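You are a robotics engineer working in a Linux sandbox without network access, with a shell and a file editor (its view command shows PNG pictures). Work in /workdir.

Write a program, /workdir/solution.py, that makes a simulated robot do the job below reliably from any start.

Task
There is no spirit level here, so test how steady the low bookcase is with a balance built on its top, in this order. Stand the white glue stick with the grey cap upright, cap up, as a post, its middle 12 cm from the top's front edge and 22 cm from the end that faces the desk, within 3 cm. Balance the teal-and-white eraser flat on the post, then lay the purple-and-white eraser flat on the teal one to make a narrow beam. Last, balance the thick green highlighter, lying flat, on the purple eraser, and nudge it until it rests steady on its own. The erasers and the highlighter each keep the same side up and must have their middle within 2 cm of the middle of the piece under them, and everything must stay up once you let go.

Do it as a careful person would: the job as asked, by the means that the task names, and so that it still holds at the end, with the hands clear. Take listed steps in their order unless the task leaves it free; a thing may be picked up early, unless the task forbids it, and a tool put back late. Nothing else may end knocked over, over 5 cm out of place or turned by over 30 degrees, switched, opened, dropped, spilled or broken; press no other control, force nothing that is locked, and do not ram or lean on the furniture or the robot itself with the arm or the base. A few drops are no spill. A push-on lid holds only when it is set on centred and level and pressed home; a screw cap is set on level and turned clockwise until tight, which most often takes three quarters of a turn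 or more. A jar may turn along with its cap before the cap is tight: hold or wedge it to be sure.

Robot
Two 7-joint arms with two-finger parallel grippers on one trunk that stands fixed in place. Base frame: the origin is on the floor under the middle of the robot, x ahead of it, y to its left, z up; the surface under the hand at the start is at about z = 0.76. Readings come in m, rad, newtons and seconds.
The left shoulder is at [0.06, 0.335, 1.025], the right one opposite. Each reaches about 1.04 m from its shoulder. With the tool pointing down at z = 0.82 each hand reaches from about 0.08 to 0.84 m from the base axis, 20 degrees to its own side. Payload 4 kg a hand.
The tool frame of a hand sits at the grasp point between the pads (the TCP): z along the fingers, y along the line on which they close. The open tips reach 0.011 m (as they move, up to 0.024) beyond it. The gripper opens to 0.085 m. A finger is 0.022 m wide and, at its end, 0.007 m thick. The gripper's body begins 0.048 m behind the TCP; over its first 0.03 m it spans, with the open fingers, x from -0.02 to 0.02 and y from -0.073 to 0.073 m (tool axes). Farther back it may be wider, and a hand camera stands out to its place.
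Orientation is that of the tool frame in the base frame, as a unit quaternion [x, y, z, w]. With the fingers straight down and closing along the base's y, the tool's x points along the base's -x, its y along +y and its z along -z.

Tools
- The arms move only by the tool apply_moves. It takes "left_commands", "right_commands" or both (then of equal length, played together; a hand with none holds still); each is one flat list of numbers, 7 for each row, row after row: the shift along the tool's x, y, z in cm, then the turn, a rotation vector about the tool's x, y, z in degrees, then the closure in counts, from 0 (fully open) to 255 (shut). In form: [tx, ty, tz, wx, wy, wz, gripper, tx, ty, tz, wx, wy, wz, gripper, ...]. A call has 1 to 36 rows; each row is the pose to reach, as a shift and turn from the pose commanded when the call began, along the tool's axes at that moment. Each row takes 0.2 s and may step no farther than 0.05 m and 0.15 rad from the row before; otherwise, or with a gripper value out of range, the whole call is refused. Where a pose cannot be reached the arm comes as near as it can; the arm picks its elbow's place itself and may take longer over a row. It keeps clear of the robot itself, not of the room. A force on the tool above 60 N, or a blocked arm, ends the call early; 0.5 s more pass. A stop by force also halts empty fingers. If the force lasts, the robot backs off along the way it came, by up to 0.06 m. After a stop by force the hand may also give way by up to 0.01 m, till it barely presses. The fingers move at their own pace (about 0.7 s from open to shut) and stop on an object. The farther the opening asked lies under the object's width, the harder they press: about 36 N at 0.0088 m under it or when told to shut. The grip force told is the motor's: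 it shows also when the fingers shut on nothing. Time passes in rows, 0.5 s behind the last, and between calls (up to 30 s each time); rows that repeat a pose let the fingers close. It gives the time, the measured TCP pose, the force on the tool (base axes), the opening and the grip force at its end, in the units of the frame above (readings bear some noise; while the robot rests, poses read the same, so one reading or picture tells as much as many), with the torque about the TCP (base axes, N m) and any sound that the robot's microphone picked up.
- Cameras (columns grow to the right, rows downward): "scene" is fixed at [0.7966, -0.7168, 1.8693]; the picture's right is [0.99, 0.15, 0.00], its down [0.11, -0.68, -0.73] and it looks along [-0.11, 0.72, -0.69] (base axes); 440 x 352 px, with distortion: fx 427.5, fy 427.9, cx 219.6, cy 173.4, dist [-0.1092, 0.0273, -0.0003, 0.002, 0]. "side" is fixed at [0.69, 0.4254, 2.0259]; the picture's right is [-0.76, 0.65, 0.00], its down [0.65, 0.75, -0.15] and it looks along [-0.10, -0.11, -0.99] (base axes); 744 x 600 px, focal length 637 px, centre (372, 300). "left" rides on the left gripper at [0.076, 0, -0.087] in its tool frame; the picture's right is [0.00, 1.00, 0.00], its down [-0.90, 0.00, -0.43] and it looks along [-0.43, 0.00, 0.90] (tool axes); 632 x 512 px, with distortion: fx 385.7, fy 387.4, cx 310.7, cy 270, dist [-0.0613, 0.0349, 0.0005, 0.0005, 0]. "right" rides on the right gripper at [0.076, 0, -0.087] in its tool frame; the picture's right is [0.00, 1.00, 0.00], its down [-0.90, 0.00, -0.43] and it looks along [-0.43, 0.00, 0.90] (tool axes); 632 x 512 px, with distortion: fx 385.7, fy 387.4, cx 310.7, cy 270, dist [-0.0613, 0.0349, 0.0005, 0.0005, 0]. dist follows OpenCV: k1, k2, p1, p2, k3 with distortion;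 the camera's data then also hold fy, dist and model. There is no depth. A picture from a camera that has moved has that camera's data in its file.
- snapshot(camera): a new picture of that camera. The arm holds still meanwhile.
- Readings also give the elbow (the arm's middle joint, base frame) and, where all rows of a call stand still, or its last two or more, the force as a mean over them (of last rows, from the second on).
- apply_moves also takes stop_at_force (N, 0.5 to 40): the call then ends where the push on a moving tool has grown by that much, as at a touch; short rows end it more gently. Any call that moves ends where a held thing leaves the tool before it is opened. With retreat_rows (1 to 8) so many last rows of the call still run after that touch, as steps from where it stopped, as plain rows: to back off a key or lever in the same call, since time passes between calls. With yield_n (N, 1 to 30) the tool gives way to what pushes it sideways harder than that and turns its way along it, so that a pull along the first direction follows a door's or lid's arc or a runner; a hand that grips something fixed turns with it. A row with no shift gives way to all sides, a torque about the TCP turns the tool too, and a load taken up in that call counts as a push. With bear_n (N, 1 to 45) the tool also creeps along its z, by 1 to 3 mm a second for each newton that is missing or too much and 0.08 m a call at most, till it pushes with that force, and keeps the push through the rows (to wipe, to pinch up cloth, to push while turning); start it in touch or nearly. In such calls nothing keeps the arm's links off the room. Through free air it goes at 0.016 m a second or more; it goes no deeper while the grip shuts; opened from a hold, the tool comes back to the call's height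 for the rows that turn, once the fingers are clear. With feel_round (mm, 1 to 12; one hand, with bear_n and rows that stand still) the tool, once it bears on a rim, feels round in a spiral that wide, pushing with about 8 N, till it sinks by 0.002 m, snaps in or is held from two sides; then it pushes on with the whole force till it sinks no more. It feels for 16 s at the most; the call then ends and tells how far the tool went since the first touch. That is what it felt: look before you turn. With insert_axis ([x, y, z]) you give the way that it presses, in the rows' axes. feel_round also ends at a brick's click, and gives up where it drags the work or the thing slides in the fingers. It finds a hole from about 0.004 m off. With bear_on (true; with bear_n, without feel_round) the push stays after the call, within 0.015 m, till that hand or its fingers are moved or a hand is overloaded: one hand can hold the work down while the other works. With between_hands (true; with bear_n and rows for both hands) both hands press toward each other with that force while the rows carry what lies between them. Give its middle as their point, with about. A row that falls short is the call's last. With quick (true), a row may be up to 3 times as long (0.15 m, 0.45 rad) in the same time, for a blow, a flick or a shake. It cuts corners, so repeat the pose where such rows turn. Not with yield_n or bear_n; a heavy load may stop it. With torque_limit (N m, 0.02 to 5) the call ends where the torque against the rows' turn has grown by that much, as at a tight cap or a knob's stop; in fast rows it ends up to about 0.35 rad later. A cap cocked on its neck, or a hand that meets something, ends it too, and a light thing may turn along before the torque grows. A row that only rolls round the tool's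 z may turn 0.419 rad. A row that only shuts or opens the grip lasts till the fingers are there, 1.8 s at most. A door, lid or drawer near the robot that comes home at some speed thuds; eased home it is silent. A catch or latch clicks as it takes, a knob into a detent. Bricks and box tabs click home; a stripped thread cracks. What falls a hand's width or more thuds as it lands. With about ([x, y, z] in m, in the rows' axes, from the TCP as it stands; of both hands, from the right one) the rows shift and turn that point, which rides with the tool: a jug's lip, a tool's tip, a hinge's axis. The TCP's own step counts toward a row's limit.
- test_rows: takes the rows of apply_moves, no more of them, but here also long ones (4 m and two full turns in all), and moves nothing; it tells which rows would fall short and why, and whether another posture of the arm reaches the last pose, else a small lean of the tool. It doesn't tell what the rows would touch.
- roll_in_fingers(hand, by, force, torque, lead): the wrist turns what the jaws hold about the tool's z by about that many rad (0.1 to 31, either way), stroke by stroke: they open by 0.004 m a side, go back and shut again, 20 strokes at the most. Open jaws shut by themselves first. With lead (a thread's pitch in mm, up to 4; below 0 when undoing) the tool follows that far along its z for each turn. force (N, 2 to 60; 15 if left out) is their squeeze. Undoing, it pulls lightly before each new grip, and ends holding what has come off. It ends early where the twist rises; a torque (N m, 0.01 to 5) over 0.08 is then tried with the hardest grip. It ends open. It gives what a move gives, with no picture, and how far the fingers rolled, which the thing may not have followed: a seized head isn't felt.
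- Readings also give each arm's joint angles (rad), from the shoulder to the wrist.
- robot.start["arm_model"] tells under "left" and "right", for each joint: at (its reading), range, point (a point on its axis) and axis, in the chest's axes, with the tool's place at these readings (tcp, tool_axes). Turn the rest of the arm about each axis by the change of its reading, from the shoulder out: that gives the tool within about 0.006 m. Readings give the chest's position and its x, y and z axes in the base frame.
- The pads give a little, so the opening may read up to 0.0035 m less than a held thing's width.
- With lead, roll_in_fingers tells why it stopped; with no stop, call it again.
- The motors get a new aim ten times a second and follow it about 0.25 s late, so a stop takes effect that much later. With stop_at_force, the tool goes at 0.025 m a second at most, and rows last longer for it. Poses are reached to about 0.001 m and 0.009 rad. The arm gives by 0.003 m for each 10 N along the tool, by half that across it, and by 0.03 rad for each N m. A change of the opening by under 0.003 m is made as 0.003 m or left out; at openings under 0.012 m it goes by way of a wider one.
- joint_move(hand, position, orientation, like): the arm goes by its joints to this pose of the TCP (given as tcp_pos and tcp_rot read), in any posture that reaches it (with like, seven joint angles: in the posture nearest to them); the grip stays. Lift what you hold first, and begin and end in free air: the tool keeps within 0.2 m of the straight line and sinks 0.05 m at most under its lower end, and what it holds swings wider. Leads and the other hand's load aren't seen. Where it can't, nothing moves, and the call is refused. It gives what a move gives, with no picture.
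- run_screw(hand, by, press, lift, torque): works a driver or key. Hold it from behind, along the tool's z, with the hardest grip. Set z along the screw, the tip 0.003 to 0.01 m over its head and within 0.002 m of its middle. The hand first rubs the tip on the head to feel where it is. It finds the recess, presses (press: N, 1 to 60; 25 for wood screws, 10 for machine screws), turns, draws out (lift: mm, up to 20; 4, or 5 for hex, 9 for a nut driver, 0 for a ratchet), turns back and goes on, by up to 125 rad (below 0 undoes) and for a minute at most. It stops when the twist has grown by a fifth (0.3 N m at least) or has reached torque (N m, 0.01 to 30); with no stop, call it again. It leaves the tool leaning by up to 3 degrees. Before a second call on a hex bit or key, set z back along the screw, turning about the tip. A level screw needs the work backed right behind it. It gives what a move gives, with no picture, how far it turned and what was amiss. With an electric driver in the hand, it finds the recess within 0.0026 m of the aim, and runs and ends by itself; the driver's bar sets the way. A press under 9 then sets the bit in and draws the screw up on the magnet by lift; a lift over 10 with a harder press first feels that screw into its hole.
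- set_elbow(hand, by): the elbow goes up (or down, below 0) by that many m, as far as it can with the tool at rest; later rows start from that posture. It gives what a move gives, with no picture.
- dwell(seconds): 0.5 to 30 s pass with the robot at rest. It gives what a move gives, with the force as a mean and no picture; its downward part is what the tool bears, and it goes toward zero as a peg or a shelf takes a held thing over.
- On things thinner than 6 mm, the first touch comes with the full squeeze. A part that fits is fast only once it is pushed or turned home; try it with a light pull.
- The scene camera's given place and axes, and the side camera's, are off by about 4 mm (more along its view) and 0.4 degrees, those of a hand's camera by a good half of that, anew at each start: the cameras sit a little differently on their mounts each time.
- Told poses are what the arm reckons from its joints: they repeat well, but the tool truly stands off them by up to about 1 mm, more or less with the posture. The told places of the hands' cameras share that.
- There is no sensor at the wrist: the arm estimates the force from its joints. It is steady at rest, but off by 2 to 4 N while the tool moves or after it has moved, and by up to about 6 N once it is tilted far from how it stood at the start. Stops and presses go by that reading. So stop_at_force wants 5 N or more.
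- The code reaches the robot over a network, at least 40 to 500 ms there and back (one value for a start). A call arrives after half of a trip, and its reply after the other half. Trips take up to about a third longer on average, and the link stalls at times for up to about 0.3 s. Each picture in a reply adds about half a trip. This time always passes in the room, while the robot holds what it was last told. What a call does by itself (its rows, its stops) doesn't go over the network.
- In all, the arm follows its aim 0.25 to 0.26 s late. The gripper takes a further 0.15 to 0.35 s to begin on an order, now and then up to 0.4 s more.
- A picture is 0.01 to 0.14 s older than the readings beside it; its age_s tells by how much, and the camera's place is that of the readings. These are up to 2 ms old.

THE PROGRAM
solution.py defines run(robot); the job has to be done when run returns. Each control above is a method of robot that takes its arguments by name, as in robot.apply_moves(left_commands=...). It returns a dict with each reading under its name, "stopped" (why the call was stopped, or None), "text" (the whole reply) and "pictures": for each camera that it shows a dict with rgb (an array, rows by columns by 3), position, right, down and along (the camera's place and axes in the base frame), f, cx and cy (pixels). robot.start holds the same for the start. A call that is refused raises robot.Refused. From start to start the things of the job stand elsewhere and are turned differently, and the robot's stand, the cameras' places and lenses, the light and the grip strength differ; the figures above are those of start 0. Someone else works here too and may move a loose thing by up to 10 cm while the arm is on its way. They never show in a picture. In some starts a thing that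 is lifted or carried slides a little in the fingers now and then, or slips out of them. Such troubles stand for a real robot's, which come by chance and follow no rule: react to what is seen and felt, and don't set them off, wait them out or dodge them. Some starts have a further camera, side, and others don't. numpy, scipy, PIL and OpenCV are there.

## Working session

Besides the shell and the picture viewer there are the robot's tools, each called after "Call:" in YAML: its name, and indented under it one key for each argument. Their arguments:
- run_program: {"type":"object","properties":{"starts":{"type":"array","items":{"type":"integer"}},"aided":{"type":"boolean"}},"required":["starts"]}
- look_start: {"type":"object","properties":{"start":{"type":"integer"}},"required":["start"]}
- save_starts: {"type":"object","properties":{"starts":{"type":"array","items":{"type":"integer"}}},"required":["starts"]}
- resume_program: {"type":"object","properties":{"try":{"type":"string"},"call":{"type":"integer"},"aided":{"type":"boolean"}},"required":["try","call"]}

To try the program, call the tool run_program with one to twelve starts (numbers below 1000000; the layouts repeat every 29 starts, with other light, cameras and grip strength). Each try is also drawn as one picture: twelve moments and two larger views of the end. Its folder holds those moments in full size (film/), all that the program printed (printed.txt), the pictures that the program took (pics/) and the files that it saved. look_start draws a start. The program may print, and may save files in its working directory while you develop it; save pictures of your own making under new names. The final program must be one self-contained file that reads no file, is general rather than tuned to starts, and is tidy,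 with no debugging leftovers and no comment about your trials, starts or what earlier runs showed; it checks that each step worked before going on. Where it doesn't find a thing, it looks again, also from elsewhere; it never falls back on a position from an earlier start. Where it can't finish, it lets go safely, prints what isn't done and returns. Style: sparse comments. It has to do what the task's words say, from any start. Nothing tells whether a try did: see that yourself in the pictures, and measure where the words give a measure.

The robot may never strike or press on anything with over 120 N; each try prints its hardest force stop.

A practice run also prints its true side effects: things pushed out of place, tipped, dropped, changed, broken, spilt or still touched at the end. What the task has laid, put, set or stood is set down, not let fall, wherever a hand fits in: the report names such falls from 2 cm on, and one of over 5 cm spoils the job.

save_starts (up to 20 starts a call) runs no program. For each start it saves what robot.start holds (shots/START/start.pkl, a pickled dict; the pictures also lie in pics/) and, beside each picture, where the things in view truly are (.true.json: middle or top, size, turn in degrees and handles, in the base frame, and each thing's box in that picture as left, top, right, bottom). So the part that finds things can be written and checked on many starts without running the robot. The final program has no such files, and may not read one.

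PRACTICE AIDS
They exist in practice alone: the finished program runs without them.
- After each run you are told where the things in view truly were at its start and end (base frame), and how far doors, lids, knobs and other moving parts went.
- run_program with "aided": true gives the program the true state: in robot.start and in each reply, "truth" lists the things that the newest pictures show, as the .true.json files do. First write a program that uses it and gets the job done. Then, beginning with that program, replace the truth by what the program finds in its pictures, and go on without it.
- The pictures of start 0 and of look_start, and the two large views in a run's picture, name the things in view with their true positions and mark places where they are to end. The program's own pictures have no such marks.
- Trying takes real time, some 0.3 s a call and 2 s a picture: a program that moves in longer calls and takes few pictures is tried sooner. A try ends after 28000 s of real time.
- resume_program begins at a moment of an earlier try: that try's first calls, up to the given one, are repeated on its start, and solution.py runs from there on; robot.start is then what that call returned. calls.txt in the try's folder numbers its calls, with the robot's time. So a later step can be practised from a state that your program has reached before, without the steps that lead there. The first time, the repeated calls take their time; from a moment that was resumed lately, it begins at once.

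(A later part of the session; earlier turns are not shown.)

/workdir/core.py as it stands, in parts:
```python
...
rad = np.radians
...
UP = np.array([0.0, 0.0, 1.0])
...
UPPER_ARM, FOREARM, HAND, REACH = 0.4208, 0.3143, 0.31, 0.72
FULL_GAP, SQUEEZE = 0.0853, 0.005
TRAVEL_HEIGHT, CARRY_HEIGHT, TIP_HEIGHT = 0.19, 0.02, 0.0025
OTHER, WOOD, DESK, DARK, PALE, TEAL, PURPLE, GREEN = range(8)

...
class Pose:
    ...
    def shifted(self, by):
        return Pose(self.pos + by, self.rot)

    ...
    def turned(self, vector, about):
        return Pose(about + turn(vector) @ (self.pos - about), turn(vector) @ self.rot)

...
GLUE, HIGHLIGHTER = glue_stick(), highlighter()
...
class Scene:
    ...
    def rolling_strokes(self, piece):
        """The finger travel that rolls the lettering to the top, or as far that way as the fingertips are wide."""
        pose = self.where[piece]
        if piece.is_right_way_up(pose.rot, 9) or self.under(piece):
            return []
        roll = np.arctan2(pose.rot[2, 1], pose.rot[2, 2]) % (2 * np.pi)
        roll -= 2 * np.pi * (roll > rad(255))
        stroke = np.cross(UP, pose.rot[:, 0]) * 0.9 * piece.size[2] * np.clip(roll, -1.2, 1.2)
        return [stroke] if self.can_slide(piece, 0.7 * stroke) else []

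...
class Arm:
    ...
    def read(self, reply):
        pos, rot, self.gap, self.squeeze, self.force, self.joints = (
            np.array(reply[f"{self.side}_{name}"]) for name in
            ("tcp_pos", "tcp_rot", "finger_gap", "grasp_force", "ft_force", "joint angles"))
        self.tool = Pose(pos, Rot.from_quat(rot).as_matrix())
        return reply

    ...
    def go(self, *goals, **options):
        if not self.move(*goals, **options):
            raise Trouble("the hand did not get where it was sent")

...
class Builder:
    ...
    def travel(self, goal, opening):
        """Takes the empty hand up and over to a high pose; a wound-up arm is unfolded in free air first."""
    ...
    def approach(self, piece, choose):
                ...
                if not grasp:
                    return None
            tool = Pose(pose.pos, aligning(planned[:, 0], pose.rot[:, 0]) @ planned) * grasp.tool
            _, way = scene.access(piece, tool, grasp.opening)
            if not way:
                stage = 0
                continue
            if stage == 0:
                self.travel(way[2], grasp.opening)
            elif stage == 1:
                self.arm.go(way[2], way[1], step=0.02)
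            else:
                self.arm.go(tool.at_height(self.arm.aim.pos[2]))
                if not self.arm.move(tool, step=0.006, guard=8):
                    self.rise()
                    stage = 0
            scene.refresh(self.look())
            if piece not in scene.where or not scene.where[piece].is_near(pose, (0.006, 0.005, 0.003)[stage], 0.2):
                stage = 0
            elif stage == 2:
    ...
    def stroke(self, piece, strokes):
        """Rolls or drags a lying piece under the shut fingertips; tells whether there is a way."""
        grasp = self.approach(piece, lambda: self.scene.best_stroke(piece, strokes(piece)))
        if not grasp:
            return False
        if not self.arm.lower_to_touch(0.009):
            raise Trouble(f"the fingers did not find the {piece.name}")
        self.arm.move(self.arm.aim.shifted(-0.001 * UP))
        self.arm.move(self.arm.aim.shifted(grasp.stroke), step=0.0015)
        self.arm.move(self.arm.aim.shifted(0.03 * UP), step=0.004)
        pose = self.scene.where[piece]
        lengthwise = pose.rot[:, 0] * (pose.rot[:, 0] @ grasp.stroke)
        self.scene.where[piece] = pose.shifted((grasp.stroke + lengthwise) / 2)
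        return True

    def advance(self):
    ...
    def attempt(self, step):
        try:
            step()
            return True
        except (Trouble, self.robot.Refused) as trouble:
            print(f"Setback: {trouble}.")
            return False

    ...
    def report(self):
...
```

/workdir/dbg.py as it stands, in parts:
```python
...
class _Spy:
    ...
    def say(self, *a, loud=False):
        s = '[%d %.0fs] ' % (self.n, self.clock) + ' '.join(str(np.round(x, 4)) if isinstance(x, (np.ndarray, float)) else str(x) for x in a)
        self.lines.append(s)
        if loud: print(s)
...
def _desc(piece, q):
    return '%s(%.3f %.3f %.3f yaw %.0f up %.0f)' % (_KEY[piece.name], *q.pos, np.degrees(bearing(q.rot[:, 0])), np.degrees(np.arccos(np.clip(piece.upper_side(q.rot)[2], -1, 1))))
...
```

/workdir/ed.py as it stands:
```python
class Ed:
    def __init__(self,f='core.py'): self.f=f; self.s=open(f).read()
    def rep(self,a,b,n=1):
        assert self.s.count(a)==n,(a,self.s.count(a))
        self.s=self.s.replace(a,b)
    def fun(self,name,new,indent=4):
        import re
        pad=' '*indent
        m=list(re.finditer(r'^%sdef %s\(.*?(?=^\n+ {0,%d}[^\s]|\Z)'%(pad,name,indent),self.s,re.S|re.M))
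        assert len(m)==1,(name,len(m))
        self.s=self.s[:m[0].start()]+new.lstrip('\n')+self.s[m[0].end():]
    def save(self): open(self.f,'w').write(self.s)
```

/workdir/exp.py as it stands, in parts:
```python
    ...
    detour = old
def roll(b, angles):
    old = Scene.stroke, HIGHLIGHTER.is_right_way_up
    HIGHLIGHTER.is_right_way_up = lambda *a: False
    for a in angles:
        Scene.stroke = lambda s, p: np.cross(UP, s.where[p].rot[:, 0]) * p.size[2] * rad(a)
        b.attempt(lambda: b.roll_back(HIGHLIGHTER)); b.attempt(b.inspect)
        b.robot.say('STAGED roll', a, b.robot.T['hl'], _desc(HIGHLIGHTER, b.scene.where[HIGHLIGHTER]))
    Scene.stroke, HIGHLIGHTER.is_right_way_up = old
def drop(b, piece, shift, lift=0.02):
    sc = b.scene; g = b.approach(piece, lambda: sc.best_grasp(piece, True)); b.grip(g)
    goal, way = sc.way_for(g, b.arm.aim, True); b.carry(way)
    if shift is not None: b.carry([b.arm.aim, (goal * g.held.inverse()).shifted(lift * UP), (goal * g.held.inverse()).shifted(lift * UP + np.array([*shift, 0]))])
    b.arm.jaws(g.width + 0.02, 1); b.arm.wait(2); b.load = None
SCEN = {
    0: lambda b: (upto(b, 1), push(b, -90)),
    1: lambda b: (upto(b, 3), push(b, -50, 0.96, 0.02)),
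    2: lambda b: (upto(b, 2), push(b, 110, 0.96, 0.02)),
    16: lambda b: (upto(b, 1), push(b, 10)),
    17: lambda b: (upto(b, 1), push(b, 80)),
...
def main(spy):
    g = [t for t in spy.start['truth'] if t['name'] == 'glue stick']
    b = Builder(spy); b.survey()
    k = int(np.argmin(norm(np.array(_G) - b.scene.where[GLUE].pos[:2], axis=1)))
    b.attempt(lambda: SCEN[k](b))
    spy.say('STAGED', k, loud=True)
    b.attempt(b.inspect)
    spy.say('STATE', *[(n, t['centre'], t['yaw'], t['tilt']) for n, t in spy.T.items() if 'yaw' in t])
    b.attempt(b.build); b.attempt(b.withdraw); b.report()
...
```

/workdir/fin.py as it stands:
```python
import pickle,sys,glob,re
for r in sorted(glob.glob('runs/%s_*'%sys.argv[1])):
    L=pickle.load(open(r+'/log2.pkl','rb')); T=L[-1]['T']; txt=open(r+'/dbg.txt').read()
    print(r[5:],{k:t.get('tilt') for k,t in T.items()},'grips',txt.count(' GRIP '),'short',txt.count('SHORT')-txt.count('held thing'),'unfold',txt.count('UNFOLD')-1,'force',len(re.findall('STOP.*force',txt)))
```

View /workdir/v/a.png

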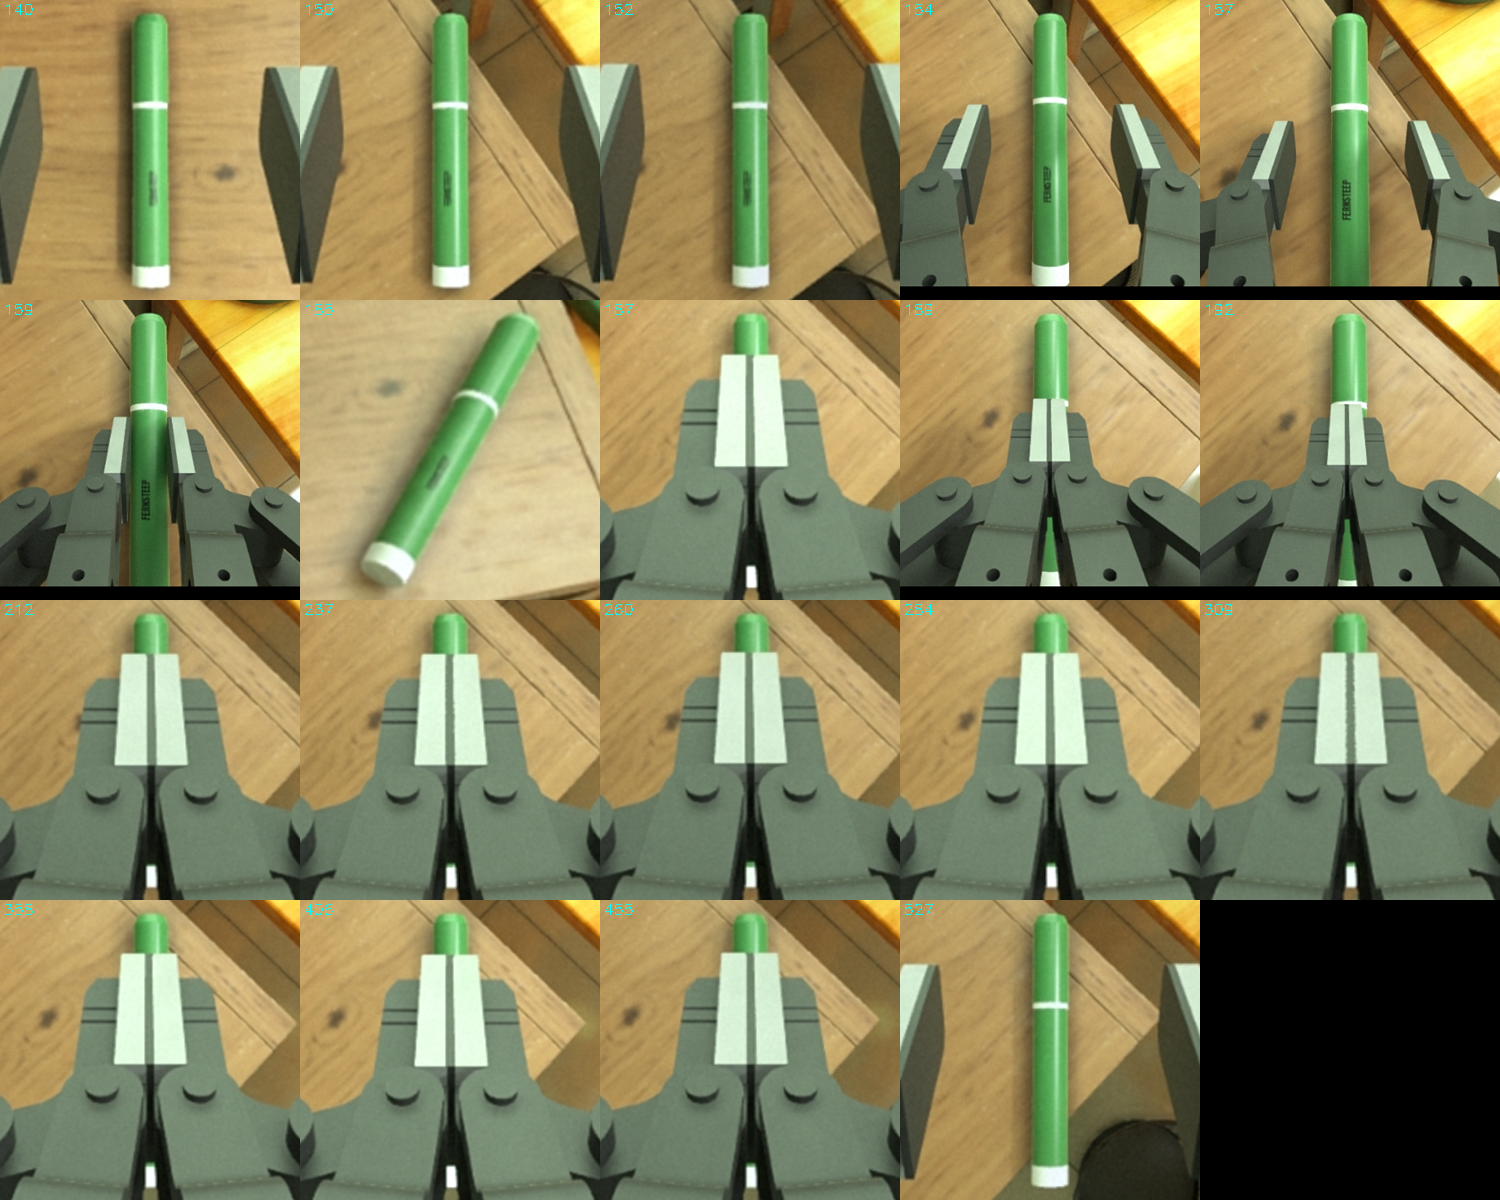

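```bash
cd /workdir && python - <<'E'
from ed import Ed
e=Ed()
e.rep("""        pose = self.scene.where[piece]
        lengthwise = pose.rot[:, 0] * (pose.rot[:, 0] @ grasp.stroke)
        self.scene.where[piece] = pose.shifted((grasp.stroke + lengthwise) / 2)
""","""        pose = self.scene.where[piece]
        sideways = grasp.stroke - pose.rot[:, 0] * (pose.rot[:, 0] @ grasp.stroke)
        pose = pose.turned(np.cross(UP, sideways) / (ROLL_TRAVEL * piece.size[2]), pose.pos)
        self.scene.where[piece] = pose.shifted(grasp.stroke - sideways / 2)
""")
e.rep("np.cross(UP, pose.rot[:, 0]) * 0.9 * piece.size[2]","np.cross(UP, pose.rot[:, 0]) * ROLL_TRAVEL * piece.size[2]")
e.rep("FULL_GAP, SQUEEZE = 0.0853, 0.005\n","FULL_GAP, SQUEEZE = 0.0853, 0.005\nROLL_TRAVEL = 0.9  # diameters of finger travel for each radian that a round piece rolls under the pads\n")
e.rep("""                self.travel(way[2], grasp.opening)
            elif stage == 1:
                self.arm.go(way[2], way[1], step=0.02)
""","""                self.travel(way[2], max(grasp.opening, 0.045))
            elif stage == 1:
                self.arm.opening = grasp.opening
                self.arm.go(way[2], way[1], step=0.02)
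""")
e.save()
E
grep -n "for start in\|^[0-9]* " runs/019_start103/calls.txt | sed -n 146,150p; for r in 106 107 110 111; do echo == $r; grep -E "GRASP|STROKE|TROUBLE|LETGO|STOP|SHORT" runs/019_start$r/dbg.txt | cut -c1-140; done; python fin.py runs/019 2>&1 | tail -15
```

```text
146:146 234.5 s snapshot
147:147 236.8 s apply_moves
148:148 237.3 s snapshot
149:149 241.9 s apply_moves
150:150 242.3 s snapshot
== 106
[10 20s] GRASP glue stick True (0.696 0.149 0.954 az -31 tilt 40) 0 55 cpu 0.2
[40 67s] LETGO glue(0.796 0.200 0.948 yaw -99 up 0) J [ 0.1  0.6 -0.2  1.1  0.   0.7  0.1]
[44 71s] GRASP teal eraser True (0.727 0.380 0.923 az -2 tilt 33) 0 85 cpu 0.2
[48 76s] TROUBLE approach the teal eraser is not where it was
[56 86s] GRASP teal eraser True (0.706 0.455 0.923 az -1 tilt 40) 0 85 cpu 0.3
[102 138s] LETGO teal(0.796 0.199 1.003 yaw -56 up 0) J [ 1.   0.9  1.3  1.1 -0.5  1.1 -0.6]
[108 153s] GRASP purple eraser True (0.730 0.029 0.928 az -0 tilt 40) 0 52 cpu 0.3
[147 200s] LETGO purple(0.795 0.200 1.014 yaw -56 up 0) J [-0.5  0.9 -1.1  1.   0.3  1.1  0.7]
[153 214s] GRASP highlighter True (0.769 0.100 0.929 az -0 tilt 40) 0 47 cpu 0.1
[191 258s] LETGO hl(0.795 0.200 1.029 yaw 34 up 4) J [ 0.6  0.8  0.4  0.8  0.3  1.2 -1. ]
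== 107
[10 19s] GRASP glue stick True (0.875 0.108 0.954 az -31 tilt 50) 0 55 cpu 0.3
[42 70s] LETGO glue(0.796 0.200 0.948 yaw 140 up 0) J [-0.4  0.7 -0.8  1.3  0.3  0.5  0.3]
[46 75s] GRASP teal eraser True (0.727 0.380 0.923 az -1 tilt 33) 0 85 cpu 0.2
[50 80s] TROUBLE approach the teal eraser is not where it was
[56 88s] GRASP teal eraser True (0.722 0.299 0.923 az -0 tilt 33) 0 85 cpu 0.1
[103 136s] LETGO teal(0.796 0.201 1.002 yaw -56 up 0) J [ 0.4  0.7  0.1  0.9  0.4  1.2 -1. ]
[107 141s] GRASP purple eraser True (0.730 0.029 0.928 az 0 tilt 40) 0 52 cpu 0.3
[148 185s] LETGO purple(0.796 0.201 1.014 yaw -56 up 0) J [-0.5  0.9 -1.2  1.   0.4  1.1  0.6]
[154 200s] GRASP highlighter True (0.769 0.100 0.928 az -0 tilt 40) 0 47 cpu 0.2
[189 241s] LETGO hl(0.796 0.200 1.028 yaw 34 up 4) J [ 0.6  0.8  0.4  0.8  0.3  1.2 -1. ]
== 110
[10 19s] GRASP glue stick True (0.938 0.114 0.951 az -29 tilt 60) 0 55 cpu 0.3
[49 73s] LETGO glue(0.798 0.201 0.946 yaw 176 up 0) J [-0.4  0.7 -0.8  1.3  0.2  0.4  0.4]
[53 77s] GRASP teal eraser True (0.727 0.382 0.921 az -0 tilt 33) 0 85 cpu 0.2
[77 102s] STOP stopped in row 5 (left hand): the held thing left the tool; the commanded pose is now the  [0.7784 0.3026 1.0417] [-0.4 -1.2 
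[77 102s] SHORT (0.778 0.303 1.042 az 35 tilt 33) for (0.778 0.302 1.041 az 35 tilt 33) J [ 0.3  0.7  0.3  1.   0.2  1.  -0.8]
[78 104s] TROUBLE check_load the teal eraser slipped out of the fingers
[84 111s] GRASP teal eraser True (0.770 0.316 0.927 az -54 tilt 50) 0 52 cpu 0.2
[121 151s] LETGO teal(0.798 0.200 1.002 yaw -55 up 0) J [-0.4  0.9 -0.8  0.9 -0.1  1.   1. ]
[125 156s] GRASP purple eraser True (0.730 0.030 0.928 az 1 tilt 40) 0 52 cpu 0.3
[164 199s] LETGO purple(0.798 0.201 1.014 yaw -56 up 0) J [-0.5  0.9 -1.2  1.   0.3  1.1  0.7]
[170 212s] GRASP highlighter True (0.769 0.101 0.928 az -0 tilt 40) 0 47 cpu 0.2
[207 250s] LETGO hl(0.798 0.201 1.028 yaw 34 up 6) J [ 0.6  0.8  0.4  0.8  0.3  1.2 -1. ]
== 111
[10 21s] GRASP glue stick True (0.909 0.241 0.953 az -6 tilt 50) 0 55 cpu 0.3
[40 76s] LETGO glue(0.798 0.199 0.947 yaw 37 up 0) J [-0.5  0.9 -1.1  1.1  0.4  0.8  0.6]
[46 92s] GRASP teal eraser True (0.727 0.381 0.923 az -1 tilt 33) 0 85 cpu 0.2
[92 145s] LETGO teal(0.797 0.198 1.003 yaw -56 up 0) J [ 0.6  0.7  0.5  0.9  0.1  1.2 -0.9]
[96 150s] GRASP purple eraser True (0.731 0.029 0.929 az 0 tilt 40) 0 52 cpu 0.3
[108 168s] STOP stopped in row 4 (left hand): the held thing left the tool; the commanded pose is now the  [0.7278 0.0598 0.9642] [ 0.7  0.6
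[108 168s] SHORT (0.728 0.060 0.964 az -7 tilt 40) for (0.726 0.091 0.964 az -14 tilt 40) J [ 0.6  0.7  0.2  1.4  0.3  0.4 -0.6]
[109 170s] TROUBLE check_load the purple eraser slipped out of the fingers
[115 179s] GRASP purple eraser True (0.733 0.042 0.929 az -12 tilt 40) 0 52 cpu 0.3
[156 231s] LETGO purple(0.797 0.198 1.014 yaw -56 up 0) J [-0.5  0.8 -1.   1.   0.2  1.1  0.8]
[160 237s] GRASP highlighter True (0.770 0.100 0.929 az -0 tilt 40) 0 47 cpu 0.1
[198 284s] LETGO hl(0.797 0.198 1.029 yaw 34 up 6) J [ 0.4  0.8  0.1  0.8  0.5  1.2 -1.1]
```

```bash
cd /workdir && python - <<'E'
from ed import Ed
e=Ed('exp.py')
e.fun('roll','''
def roll(b, angles):
    for a in angles:
        b.attempt(lambda: b.stroke(HIGHLIGHTER, lambda p: [np.cross(UP, b.scene.where[p].rot[:, 0]) * p.size[2] * rad(a)])); b.attempt(b.inspect)
        b.robot.say('STAGED roll', a, b.robot.T['hl'], _desc(HIGHLIGHTER, b.scene.where[HIGHLIGHTER]))
''',0)
e.rep("    b.attempt(lambda: SCEN[k](b))","    if k in (23, 27): b.attempt(lambda: SCEN[k](b))")
e.save()
E
cat core.py dbg.py exp.py > solution.py
```

```text
Traceback (most recent call last):
  File "<stdin>", line 9, in <module>
  File "/workdir/ed.py", line 4, in rep
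    assert self.s.count(a)==n,(a,self.s.count(a))
           ^^^^^^^^^^^^^^^^^^
AssertionError: ('    b.attempt(lambda: SCEN[k](b))', 0)
```

Call:
run_program:
  starts: [103,23,56]
  aided: true

```text
start 103: the program ran to its end; ended at 462 s after 265 calls; force stops 0; side effects: none; picture: runs/020_start103/film.png
truly, at the start (base frame, m): glue stick middle [0.93, 0.258, 0.948], turned -83.0 degrees; low bookcase top top [0.838, 0.37, 0.9], turned -90.0 degrees; eraser middle [0.73, 0.38, 0.906], turned -90.0 degrees; eraser middle [0.74, 0.03, 0.906], turned 0.0 degrees; highlighter middle [0.78, 0.1, 0.908], turned 0.0 degrees; mug middle [0.53, -0.2, 0.807], turned -50.0 degrees
truly, at the end (base frame, m): glue stick middle [0.797, 0.202, 0.948], turned -94.0 degrees; low bookcase top top [0.838, 0.37, 0.9], turned -90.0 degrees; eraser middle [0.797, 0.202, 1.003], turned -56.0 degrees; eraser middle [0.797, 0.202, 1.014], turned -56.0 degrees; highlighter middle [0.797, 0.203, 1.028], turned 34.0 degrees; desk fan vanes middle [0.803, 0.58, 1.165], turned to 0.0 degrees (shut 0.0, open 180.0)
truly, parts that move: desk fan vanes turns from 0 (shut) to 180 (open) degrees: 0 at the start, 0 to 0 on the way, 0 at the end; desk fan speed dial turns from 0 (shut) to 120 (open) degrees: 0 at the start, 0 to 0 on the way, 0 at the end; desk lamp switch slides from 0 (shut) to 2 (open) mm: -0 at the start, -0 to -0 on the way, -0 at the end
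[49 108s] STAGED 16
The glue stick stands 12.0 cm from the front edge and 22.1 cm from the desk end.
The teal eraser lies 0 mm off the middle of the piece below.
The purple eraser lies 0 mm off the middle of the piece below.
The highlighter lies 1 mm off the middle of the piece below.
[265 462s] END cpu 28

start 23: the program crashed; ended at 19 s after 10 calls; force stops 0; side effects: none; picture: runs/020_start23/film.png
truly, at the start (base frame, m): glue stick middle [0.94, 0.113, 0.948], turned -162.0 degrees; low bookcase top top [0.838, 0.37, 0.9], turned -90.0 degrees; eraser middle [0.73, 0.38, 0.906], turned -90.0 degrees; eraser middle [0.74, 0.03, 0.906], turned 0.0 degrees; highlighter middle [0.78, 0.1, 0.908], turned 0.0 degrees; mug middle [0.53, -0.2, 0.807], turned -50.0 degrees
truly, at the end (base frame, m): glue stick middle [0.94, 0.113, 0.948], turned -162.0 degrees; low bookcase top top [0.838, 0.37, 0.9], turned -90.0 degrees; eraser middle [0.73, 0.38, 0.906], turned -90.0 degrees; eraser middle [0.74, 0.03, 0.906], turned 0.0 degrees; highlighter middle [0.78, 0.1, 0.908], turned 0.0 degrees; desk lamp plug middle [0.988, 0.05, 1.03], turned -90.0 degrees
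truly, parts that move: desk fan vanes turns from 0 (shut) to 180 (open) degrees: 0 at the start, 0 to 0 on the way, 0 at the end; desk fan speed dial turns from 0 (shut) to 120 (open) degrees: 0 at the start, 0 to 0 on the way, 0 at the end
[10 19s] END cpu 11
Traceback (most recent call last):
  File "solution.py", line 1705, in run
    def run(robot): _dbg_run(robot, main)
                    ~~~~~~~~^^^^^^^^^^^^^
  File "solution.py", line 1641, in run
    try: (main or _run)(spy)
         ~~~~~~~~~~~~~~^^^^^
  File "solution.py", line 1700, in main
    b.attempt(lambda: SCEN[k](b))
    ~~~~~~~~~^^^^^^^^^^^^^^^^^^^^
  File "solution.py", line 1514, in attempt
    step()
    ~~~~^^
  File "solution.py", line 1700, in <lambda>
    b.attempt(lambda: SCEN[k](b))
                      ~~~~~~~^^^
  File "solution.py", line 1690, in <lambda>
    23: lambda b: (roll(b, [50, 50])),
                   ~~~~^^^^^^^^^^^^^
  File "solution.py", line 1669, in roll
    old = Scene.stroke, HIGHLIGHTER.is_right_way_up
          ^^^^^^^^^^^^
AttributeError: type object 'Scene' has no attribute 'stroke'

start 56: the program ran to its end; ended at 791 s after 480 calls; force stops 0; side effects: highlighter on the floor; highlighter was dropped, not set down; picture: runs/020_start56/film.png
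truly, at the start (base frame, m): glue stick middle [0.889, 0.127, 0.948], turned 26.0 degrees; low bookcase top top [0.838, 0.37, 0.9], turned -90.0 degrees; eraser middle [0.73, 0.38, 0.906], turned -90.0 degrees; eraser middle [0.74, 0.03, 0.906], turned 0.0 degrees; highlighter middle [0.78, 0.1, 0.908], turned 0.0 degrees; mug middle [0.53, -0.2, 0.807], turned -50.0 degrees
truly, at the end (base frame, m): glue stick middle [0.798, 0.197, 0.948], turned 24.0 degrees; low bookcase top top [0.838, 0.37, 0.9], turned -90.0 degrees; eraser middle [0.799, 0.196, 1.003], turned -56.0 degrees; eraser middle [0.798, 0.196, 1.014], turned -55.0 degrees; highlighter middle [0.613, 0.536, 0.008], turned 105.0 degrees; desk fan vanes middle [0.803, 0.58, 1.165], turned to 0.0 degrees (shut 0.0, open 180.0)
truly, parts that move: desk fan vanes turns from 0 (shut) to 180 (open) degrees: 0 at the start, 0 to 0 on the way, 0 at the end; desk fan speed dial turns from 0 (shut) to 120 (open) degrees: 0 at the start, 0 to 0 on the way, 0 at the end; desk lamp switch slides from 0 (shut) to 2 (open) mm: -0 at the start, -0 to -0 on the way, -0 at the end
[168 241s] STAGED 27
Setback: the highlighter is nowhere to be seen.
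Setback: the highlighter is nowhere to be seen.
Setback: the highlighter is nowhere to be seen.
Setback: the highlighter is nowhere to be seen.
Setback: the highlighter is nowhere to be seen.
Setback: the highlighter is nowhere to be seen.
Setback: the highlighter is nowhere to be seen.
Setback: the highlighter is nowhere to be seen.
The glue stick stands 11.9 cm from the front edge and 21.8 cm from the desk end.
The teal eraser lies 2 mm off the middle of the piece below.
The purple eraser lies 2 mm off the middle of the piece below.
Not done: the highlighter is not in its place.
[480 791s] END cpu 67
```

```bash
cd /workdir && grep -l "slipped" runs/*/printed.txt | wc -l; ls runs | wc -l; grep -h "slipped" runs/*/printed.txt | sed 's/.*the \(.*\) slipped.*/\1/' | sort | uniq -c; for f in $(grep -l "highlighter slipped" runs/*/dbg.txt); do echo $f; grep -E "STOP|MOVED hl|GRIP hl|highlighter slipped" $f | cut -c1-40,85-200; done; grep -E "GRASP|STROKE|TROUBLE|LETGO|STOP|SHORT" runs/020_start103/dbg.txt | cut -c1-140 | tail -14
```

```text
15
74
      5 glue stick
      4 highlighter
      4 purple eraser
     10 teal eraser
runs/016_start28/dbg.txt
[67 125s] STOP stopped in row 2 (left handed pose is now the  [0.7275 0.3805 0.9456] [-0.4  0.3 -2.8]
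[170 280s] GRIP hl(0.780 0.099 0.908 yaw5.6 J [ 0.6  0.8  0.3  1.3  0.3  0.4 -0.6]
[171 283s] STOP stopped in row 2 (left handed pose is now the  [0.7704 0.0986 0.9479] [-0.9 -0.2 -1.2]
[172 285s] TROUBLE check_load the highli
[187 310s] GRIP hl(0.779 0.099 0.908 yaw5.6 J [ 0.6  0.8  0.3  1.4  0.3  0.4 -0.7]
runs/017_start30/dbg.txt
[201 276s] STOP stopped in row 4 (left handed pose is now the  [0.7515 0.2751 0.9804] [-1.6 -0.1  1. ]
[348 472s] STOP stopped in row 5 (left handed pose is now the  [0.724  0.3202 0.9662] [ 0.2  1.4 -1. ]
[375 505s] STOP stopped in row 1 (left handed pose is now the  [0.7269 0.3253 0.9382] [-0.1  1.8 -1.2]
[431 574s] STOP stopped in row 4 (left handed pose is now the  [0.7728 0.3015 1.0213] [-0.5  1.   0.3]
[651 854s] GRIP hl(0.777 0.100 0.908 yaw5.6 J [ 0.7  0.8  0.4  1.4 -0.   0.4 -0.4]
[652 856s] STOP stopped in row 2 (left handed pose is now the  [0.768  0.0997 0.9498] [-1.2 -0.3  1.2]
[653 858s] TROUBLE check_load the highli
[668 881s] GRIP hl(0.777 0.101 0.908 yaw15.6 J [ 0.6  0.8  0.4  1.4 -0.   0.4 -0.4]
[10 22s] GRASP glue stick True (0.926 0.259 0.954 az -5 tilt 50) 0 55 cpu 0.3
[40 88s] LETGO glue(0.797 0.202 0.948 yaw -63 up 0) J [ 0.7  0.7  0.6  1.1  0.4  0.9 -1. ]
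[53 113s] GRASP glue stick True None None None cpu 1.5
[53 113s] GRASP glue stick False (0.840 0.216 0.928 az 17 tilt 40) 0 55 cpu 4.0
[91 175s] LETGO glue(0.738 0.227 0.912 yaw 60 up 90) J [ 0.8  0.7  0.7  1.   0.3  1.4 -1.4]
[95 182s] GRASP glue stick True (0.737 0.233 0.929 az -78 tilt 33) 42 85 cpu 2.0
[127 241s] LETGO glue(0.797 0.203 0.948 yaw -110 up 0) J [-0.1  0.5 -0.1  1.5 -1.1  0.5 -1.8]
[131 252s] GRASP teal eraser True (0.727 0.381 0.924 az -2 tilt 33) 0 85 cpu 0.2
[169 308s] LETGO teal(0.797 0.202 1.002 yaw -55 up 0) J [ 0.6  0.7  0.4  0.9  0.2  1.2 -0.9]
[173 314s] GRASP purple eraser True (0.730 0.030 0.928 az 0 tilt 40) 0 52 cpu 0.3
[211 370s] LETGO purple(0.797 0.202 1.014 yaw -56 up 0) J [-0.5  0.8 -1.   1.   0.2  1.1  0.8]
[217 386s] GRASP highlighter True (0.770 0.101 0.928 az -0 tilt 40) 0 47 cpu 0.2
[255 442s] LETGO hl(0.797 0.203 1.028 yaw 34 up 6) J [ 0.5  0.8  0.4  0.8  0.3  1.2 -1. ]
```

View /workdir/runs/020_start56/film.png

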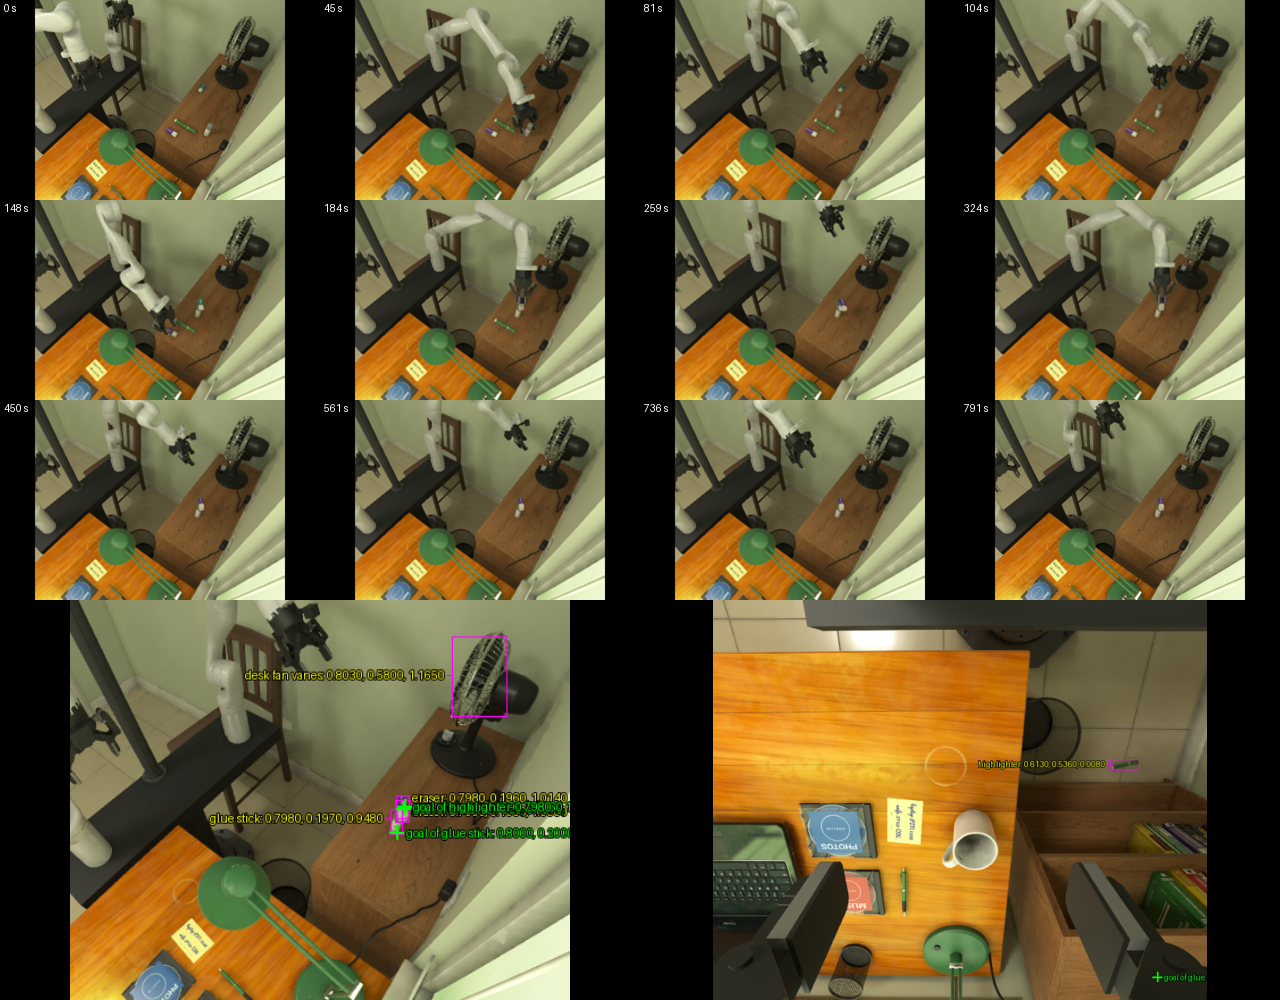

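```bash
cd /workdir && python - <<'E'
s=open('exp.py').read()
a=s.index('def roll(b'); b=s.index('def drop(')
s=s[:a]+'''def roll(b, angles):
    for a in angles:
        b.attempt(lambda: b.stroke(HIGHLIGHTER, lambda p: [np.cross(UP, b.scene.where[p].rot[:, 0]) * p.size[2] * rad(a)])); b.attempt(b.inspect)
        b.robot.say('STAGED roll', a, b.robot.T['hl'], _desc(HIGHLIGHTER, b.scene.where[HIGHLIGHTER]))
'''+s[b:]
s=s.replace("    b.attempt(lambda: SCEN[k](b))","    if k not in (23,): return b.attempt(b.build), b.attempt(b.withdraw), b.report()\n    b.attempt(lambda: SCEN[k](b))")
open('exp.py','w').write(s)
E
tail -14 exp.py; cat core.py dbg.py exp.py > solution.py; python -c "import ast;ast.parse(open('solution.py').read())"
```

```text
    27: lambda b: (upto(b, 3), drop(b, HIGHLIGHTER, (0.01, -0.02))),
    28: lambda b: (upto(b, 1), drop(b, ORDER[1], (0.015, 0.0))),
}
def main(spy):
    g = [t for t in spy.start['truth'] if t['name'] == 'glue stick']
    b = Builder(spy); b.survey()
    k = int(np.argmin(norm(np.array(_G) - b.scene.where[GLUE].pos[:2], axis=1)))
    if k not in (23,): return b.attempt(b.build), b.attempt(b.withdraw), b.report()
    b.attempt(lambda: SCEN[k](b))
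    spy.say('STAGED', k, loud=True)
    b.attempt(b.inspect)
    spy.say('STATE', *[(n, t['centre'], t['yaw'], t['tilt']) for n, t in spy.T.items() if 'yaw' in t])
    b.attempt(b.build); b.attempt(b.withdraw); b.report()
def run(robot): _dbg_run(robot, main)
```

Call:
run_program:
  starts: [103,23]
  aided: true

```text
start 103: the program ran to its end; ended at 305 s after 187 calls; force stops 0; side effects: none; picture: runs/021_start103/film.png
truly, at the start (base frame, m): glue stick middle [0.93, 0.258, 0.948], turned -83.0 degrees; low bookcase top top [0.838, 0.37, 0.9], turned -90.0 degrees; eraser middle [0.73, 0.38, 0.906], turned -90.0 degrees; eraser middle [0.74, 0.03, 0.906], turned 0.0 degrees; highlighter middle [0.78, 0.1, 0.908], turned 0.0 degrees; mug middle [0.53, -0.2, 0.807], turned -50.0 degrees
truly, at the end (base frame, m): glue stick middle [0.797, 0.203, 0.948], turned -48.0 degrees; low bookcase top top [0.838, 0.37, 0.9], turned -90.0 degrees; eraser middle [0.798, 0.204, 1.003], turned -55.0 degrees; eraser middle [0.798, 0.203, 1.014], turned -55.0 degrees; highlighter middle [0.798, 0.203, 1.028], turned 34.0 degrees; desk fan vanes middle [0.803, 0.58, 1.165], turned to 0.0 degrees (shut 0.0, open 180.0)
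truly, parts that move: desk fan vanes turns from 0 (shut) to 180 (open) degrees: 0 at the start, 0 to 0 on the way, 0 at the end; desk fan speed dial turns from 0 (shut) to 120 (open) degrees: 0 at the start, 0 to 0 on the way, 0 at the end; desk lamp switch slides from 0 (shut) to 2 (open) mm: -0 at the start, -0 to -0 on the way, -0 at the end
The glue stick stands 12.0 cm from the front edge and 22.1 cm from the desk end.
The teal eraser lies 1 mm off the middle of the piece below.
The purple eraser lies 0 mm off the middle of the piece below.
The highlighter lies 0 mm off the middle of the piece below.
[187 304s] END cpu 17

start 23: the program ran to its end; ended at 481 s after 401 calls; force stops 0; side effects: none; picture: runs/021_start23/film.png
truly, at the start (base frame, m): glue stick middle [0.94, 0.113, 0.948], turned -162.0 degrees; low bookcase top top [0.838, 0.37, 0.9], turned -90.0 degrees; eraser middle [0.73, 0.38, 0.906], turned -90.0 degrees; eraser middle [0.74, 0.03, 0.906], turned 0.0 degrees; highlighter middle [0.78, 0.1, 0.908], turned 0.0 degrees; mug middle [0.53, -0.2, 0.807], turned -50.0 degrees
truly, at the end (base frame, m): glue stick middle [0.798, 0.201, 0.948], turned 168.0 degrees; low bookcase top top [0.838, 0.37, 0.9], turned -90.0 degrees; eraser middle [0.798, 0.201, 1.003], turned -56.0 degrees; eraser middle [0.798, 0.201, 1.014], turned -56.0 degrees; highlighter middle [0.797, 0.202, 1.028], turned 34.0 degrees; desk fan vanes middle [0.803, 0.58, 1.165], turned to 0.0 degrees (shut 0.0, open 180.0)
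truly, parts that move: desk fan vanes turns from 0 (shut) to 180 (open) degrees: 0 at the start, 0 to 0 on the way, 0 at the end; desk fan speed dial turns from 0 (shut) to 120 (open) degrees: 0 at the start, 0 to 0 on the way, 0 at the end; desk lamp switch slides from 0 (shut) to 2 (open) mm: -0 at the start, -0 to -0 on the way, -0 at the end
[59 90s] STAGED 23
The glue stick stands 12.1 cm from the front edge and 22.0 cm from the desk end.
The teal eraser lies 1 mm off the middle of the piece below.
The purple eraser lies 1 mm off the middle of the piece below.
The highlighter lies 1 mm off the middle of the piece below.
[401 481s] END cpu 30
```

```bash
cd /workdir && grep -E "STAGED|STROKE|TROUBLE|LETGO|STOP|SHORT|GRASP highl" runs/021_start23/dbg.txt | cut -c1-230; grep -E "MOVED" runs/021_start103/dbg.txt | cut -c1-160; python fin.py runs/021
```

```text
[10 19s] STROKE (0.772 0.097 0.947 az -0 tilt 40) [ 0.      0.0148 -0.    ]
[35 60s] STAGED roll 50 {'name': 'highlighter', 'centre': [0.78, 0.108, 0.908], 'size': [0.122, 0.017, 0.017], 'yaw': 0.0, 'tilt': 54, 'foot_top_z': [0.896, 0.92]} hl(0.779 0.108 0.908 yaw 0 up 54)
[35 60s] STROKE (0.772 0.105 0.947 az 0 tilt 40) [-0.      0.0148  0.    ]
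[59 90s] STAGED roll 50 {'name': 'highlighter', 'centre': [0.779, 0.116, 0.908], 'size': [0.122, 0.017, 0.017], 'yaw': 0.0, 'tilt': 108, 'foot_top_z': [0.897, 0.919]} hl(0.779 0.117 0.908 yaw 0 up 109)
[59 90s] STAGED 23
[92 131s] LETGO glue(0.799 0.201 0.948 yaw -58 up 0) J [-0.6  1.1 -1.3  1.   0.3  0.9  1. ]
[146 193s] LETGO teal(0.798 0.201 1.002 yaw -55 up 0) J [ 0.6  0.7  0.5  0.9  0.1  1.2 -0.9]
[190 241s] LETGO purple(0.798 0.200 1.014 yaw -55 up 0) J [-0.5  0.8 -0.9  1.   0.1  1.1  0.8]
[194 246s] GRASP highlighter True None None None cpu 0.4
[194 246s] STROKE (0.767 0.112 0.945 az 0 tilt 50) [-0.0001  0.0184  0.    ]
[218 276s] GRASP highlighter True None None None cpu 0.4
[218 276s] STROKE (0.766 0.123 0.945 az 1 tilt 50) [-0.0002  0.0184  0.    ]
[243 305s] GRASP highlighter True None None None cpu 0.3
[243 305s] STROKE (0.764 0.133 0.945 az 1 tilt 50) [-0.0003  0.0184  0.    ]
[268 334s] GRASP highlighter True None None None cpu 0.3
[268 334s] STROKE (0.763 0.142 0.945 az 1 tilt 50) [-0.0003  0.0119  0.    ]
[270 337s] STROKE (0.763 0.140 0.945 az 1 tilt 50) [-0.0004  0.0184  0.    ]
[272 339s] STROKE (0.763 0.142 0.945 az 1 tilt 50) [-0.0003  0.013   0.    ]
[274 340s] STROKE (0.763 0.140 0.945 az 1 tilt 50) [-0.0004  0.0184  0.    ]
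[276 342s] STROKE (0.764 0.142 0.945 az 1 tilt 50) [-0.0003  0.013   0.    ]
[278 344s] STROKE (0.763 0.140 0.945 az 1 tilt 50) [-0.0004  0.0184  0.    ]
[280 345s] STROKE (0.763 0.142 0.945 az 1 tilt 50) [-0.0003  0.013   0.    ]
[282 347s] STROKE (0.764 0.140 0.945 az 1 tilt 50) [-0.0004  0.0184  0.    ]
[284 348s] STROKE (0.763 0.142 0.945 az 1 tilt 50) [-0.0003  0.013   0.    ]
[286 350s] STROKE (0.764 0.140 0.945 az 1 tilt 50) [-0.0004  0.0184  0.    ]
[288 351s] STROKE (0.763 0.142 0.945 az 1 tilt 50) [-0.0003  0.013   0.    ]
[290 353s] STROKE (0.763 0.140 0.945 az 1 tilt 50) [-0.0004  0.0184  0.    ]
[315 380s] GRASP highlighter True None None None cpu 0.2
[315 380s] STROKE (0.762 0.157 0.945 az 2 tilt 50) [ 0.0001 -0.0043 -0.    ]
[338 406s] GRASP highlighter True (0.759 0.153 0.927 az 2 tilt 50) 0 47 cpu 0.2
[391 463s] LETGO hl(0.796 0.202 1.028 yaw 34 up 4) J [ 0.5  0.7  0.2  1.   0.7  1.  -1.3]
[47 96s] MOVED teal [0.73, 0.38, 0.906] [0.776, 0.412, 0.906] -89.0 0 tcp [0.7274 0.3824 1.089 ]
```

```bash
cd /workdir && python - <<'E'
from ed import Ed
e=Ed()
e.rep("return poses[len(poses) // 2] if signs[0] < 0 else pose","return poses[len(poses) // 2] if signs[0] < -0.08 else pose")
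e.save()
E
awk 'length>120{print FILENAME": "FNR": "length": "$0}' core.py; python -m pyflakes core.py 2>&1 | head; python - <<'E'
import ast,re
s=open('/workdir/core.py').read(); t=ast.parse(s)
names=[n.name for n in ast.walk(t) if isinstance(n,(ast.FunctionDef,ast.ClassDef))]
names+=[x.id for n in t.body if isinstance(n,ast.Assign) for tg in n.targets for x in ast.walk(tg) if isinstance(x,ast.Name)]
names+=list({n.attr for n in ast.walk(t) if isinstance(n,ast.Attribute) and isinstance(n.ctx,ast.Store)})
print([n for n in names if len(re.findall(r'\b%s\b'%n,s))<2])
E
```

```text
core.py: 287: 125:         self.seat = Pose(np.mean([s.pos for s in seats], axis=0), Rot.from_matrix([s.rot for s in seats]).mean().as_matrix())
core.py: 347: 123:         fine, coarse = (cv2.GaussianBlur(light, (0, 0), s) / (cv2.GaussianBlur(valid, (0, 0), s) + 1e-6) for s in (0.7, 3))
core.py: 810: 121:         return sorted((other for other in self.where if self.lies_on(other, piece)), key=lambda p: -self.where[p].pos[2])
core.py: 831: 121:             clear = self.hiding(view, [other for other, pose in self.where.items() if pose.pos[2] > known.pos[2] + 0.01])
core.py: 883: 123:                         key=lambda other: (other not in self.loose(), apart(self.where[other].pos, self.where[piece].pos)))
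core.py: 892: 124:         return np.vstack([self.top.fixtures] + [pose(piece.skin) for piece, pose in self.where.items() if piece not in but])
core.py: 951: 126:             rots = [tool_axes(*step) for step in angles + np.outer(shares, [swing, lean, roll]) - np.outer(arch, [0, dip, 0])]
core.py: 962: 121:         return cheapest(options, lambda way: self.way_strain(way[int(way[1].pos[2] > start.pos[2]):], gap, points, load))
core.py: 1042: 124:             options.append((abs(tilt - rad(40)), Grasp(piece, pose, tips.shifted(-rot @ lowest_edge(0)), 0, stroke=stroke)))
core.py: 1098: 121:         return ranked(options, lambda stop: self.way_strain([stop.at_height(low), stop, over], load.width, points, load))
core.py: 1360: 122:         pose, support = max(fits, key=lambda f: f[1] - 2 * norm(f[0].pos - before.pos) - 0.4 * norm(before.turn_to(f[0])))
core.py: 1541: 123:                 print(f"The {piece.name} lies {1000 * self.scene.offset(piece):.0f} mm off the middle of the piece below.")
python3.13: No module named pyflakes
['run', '__call__', '__mul__']
```

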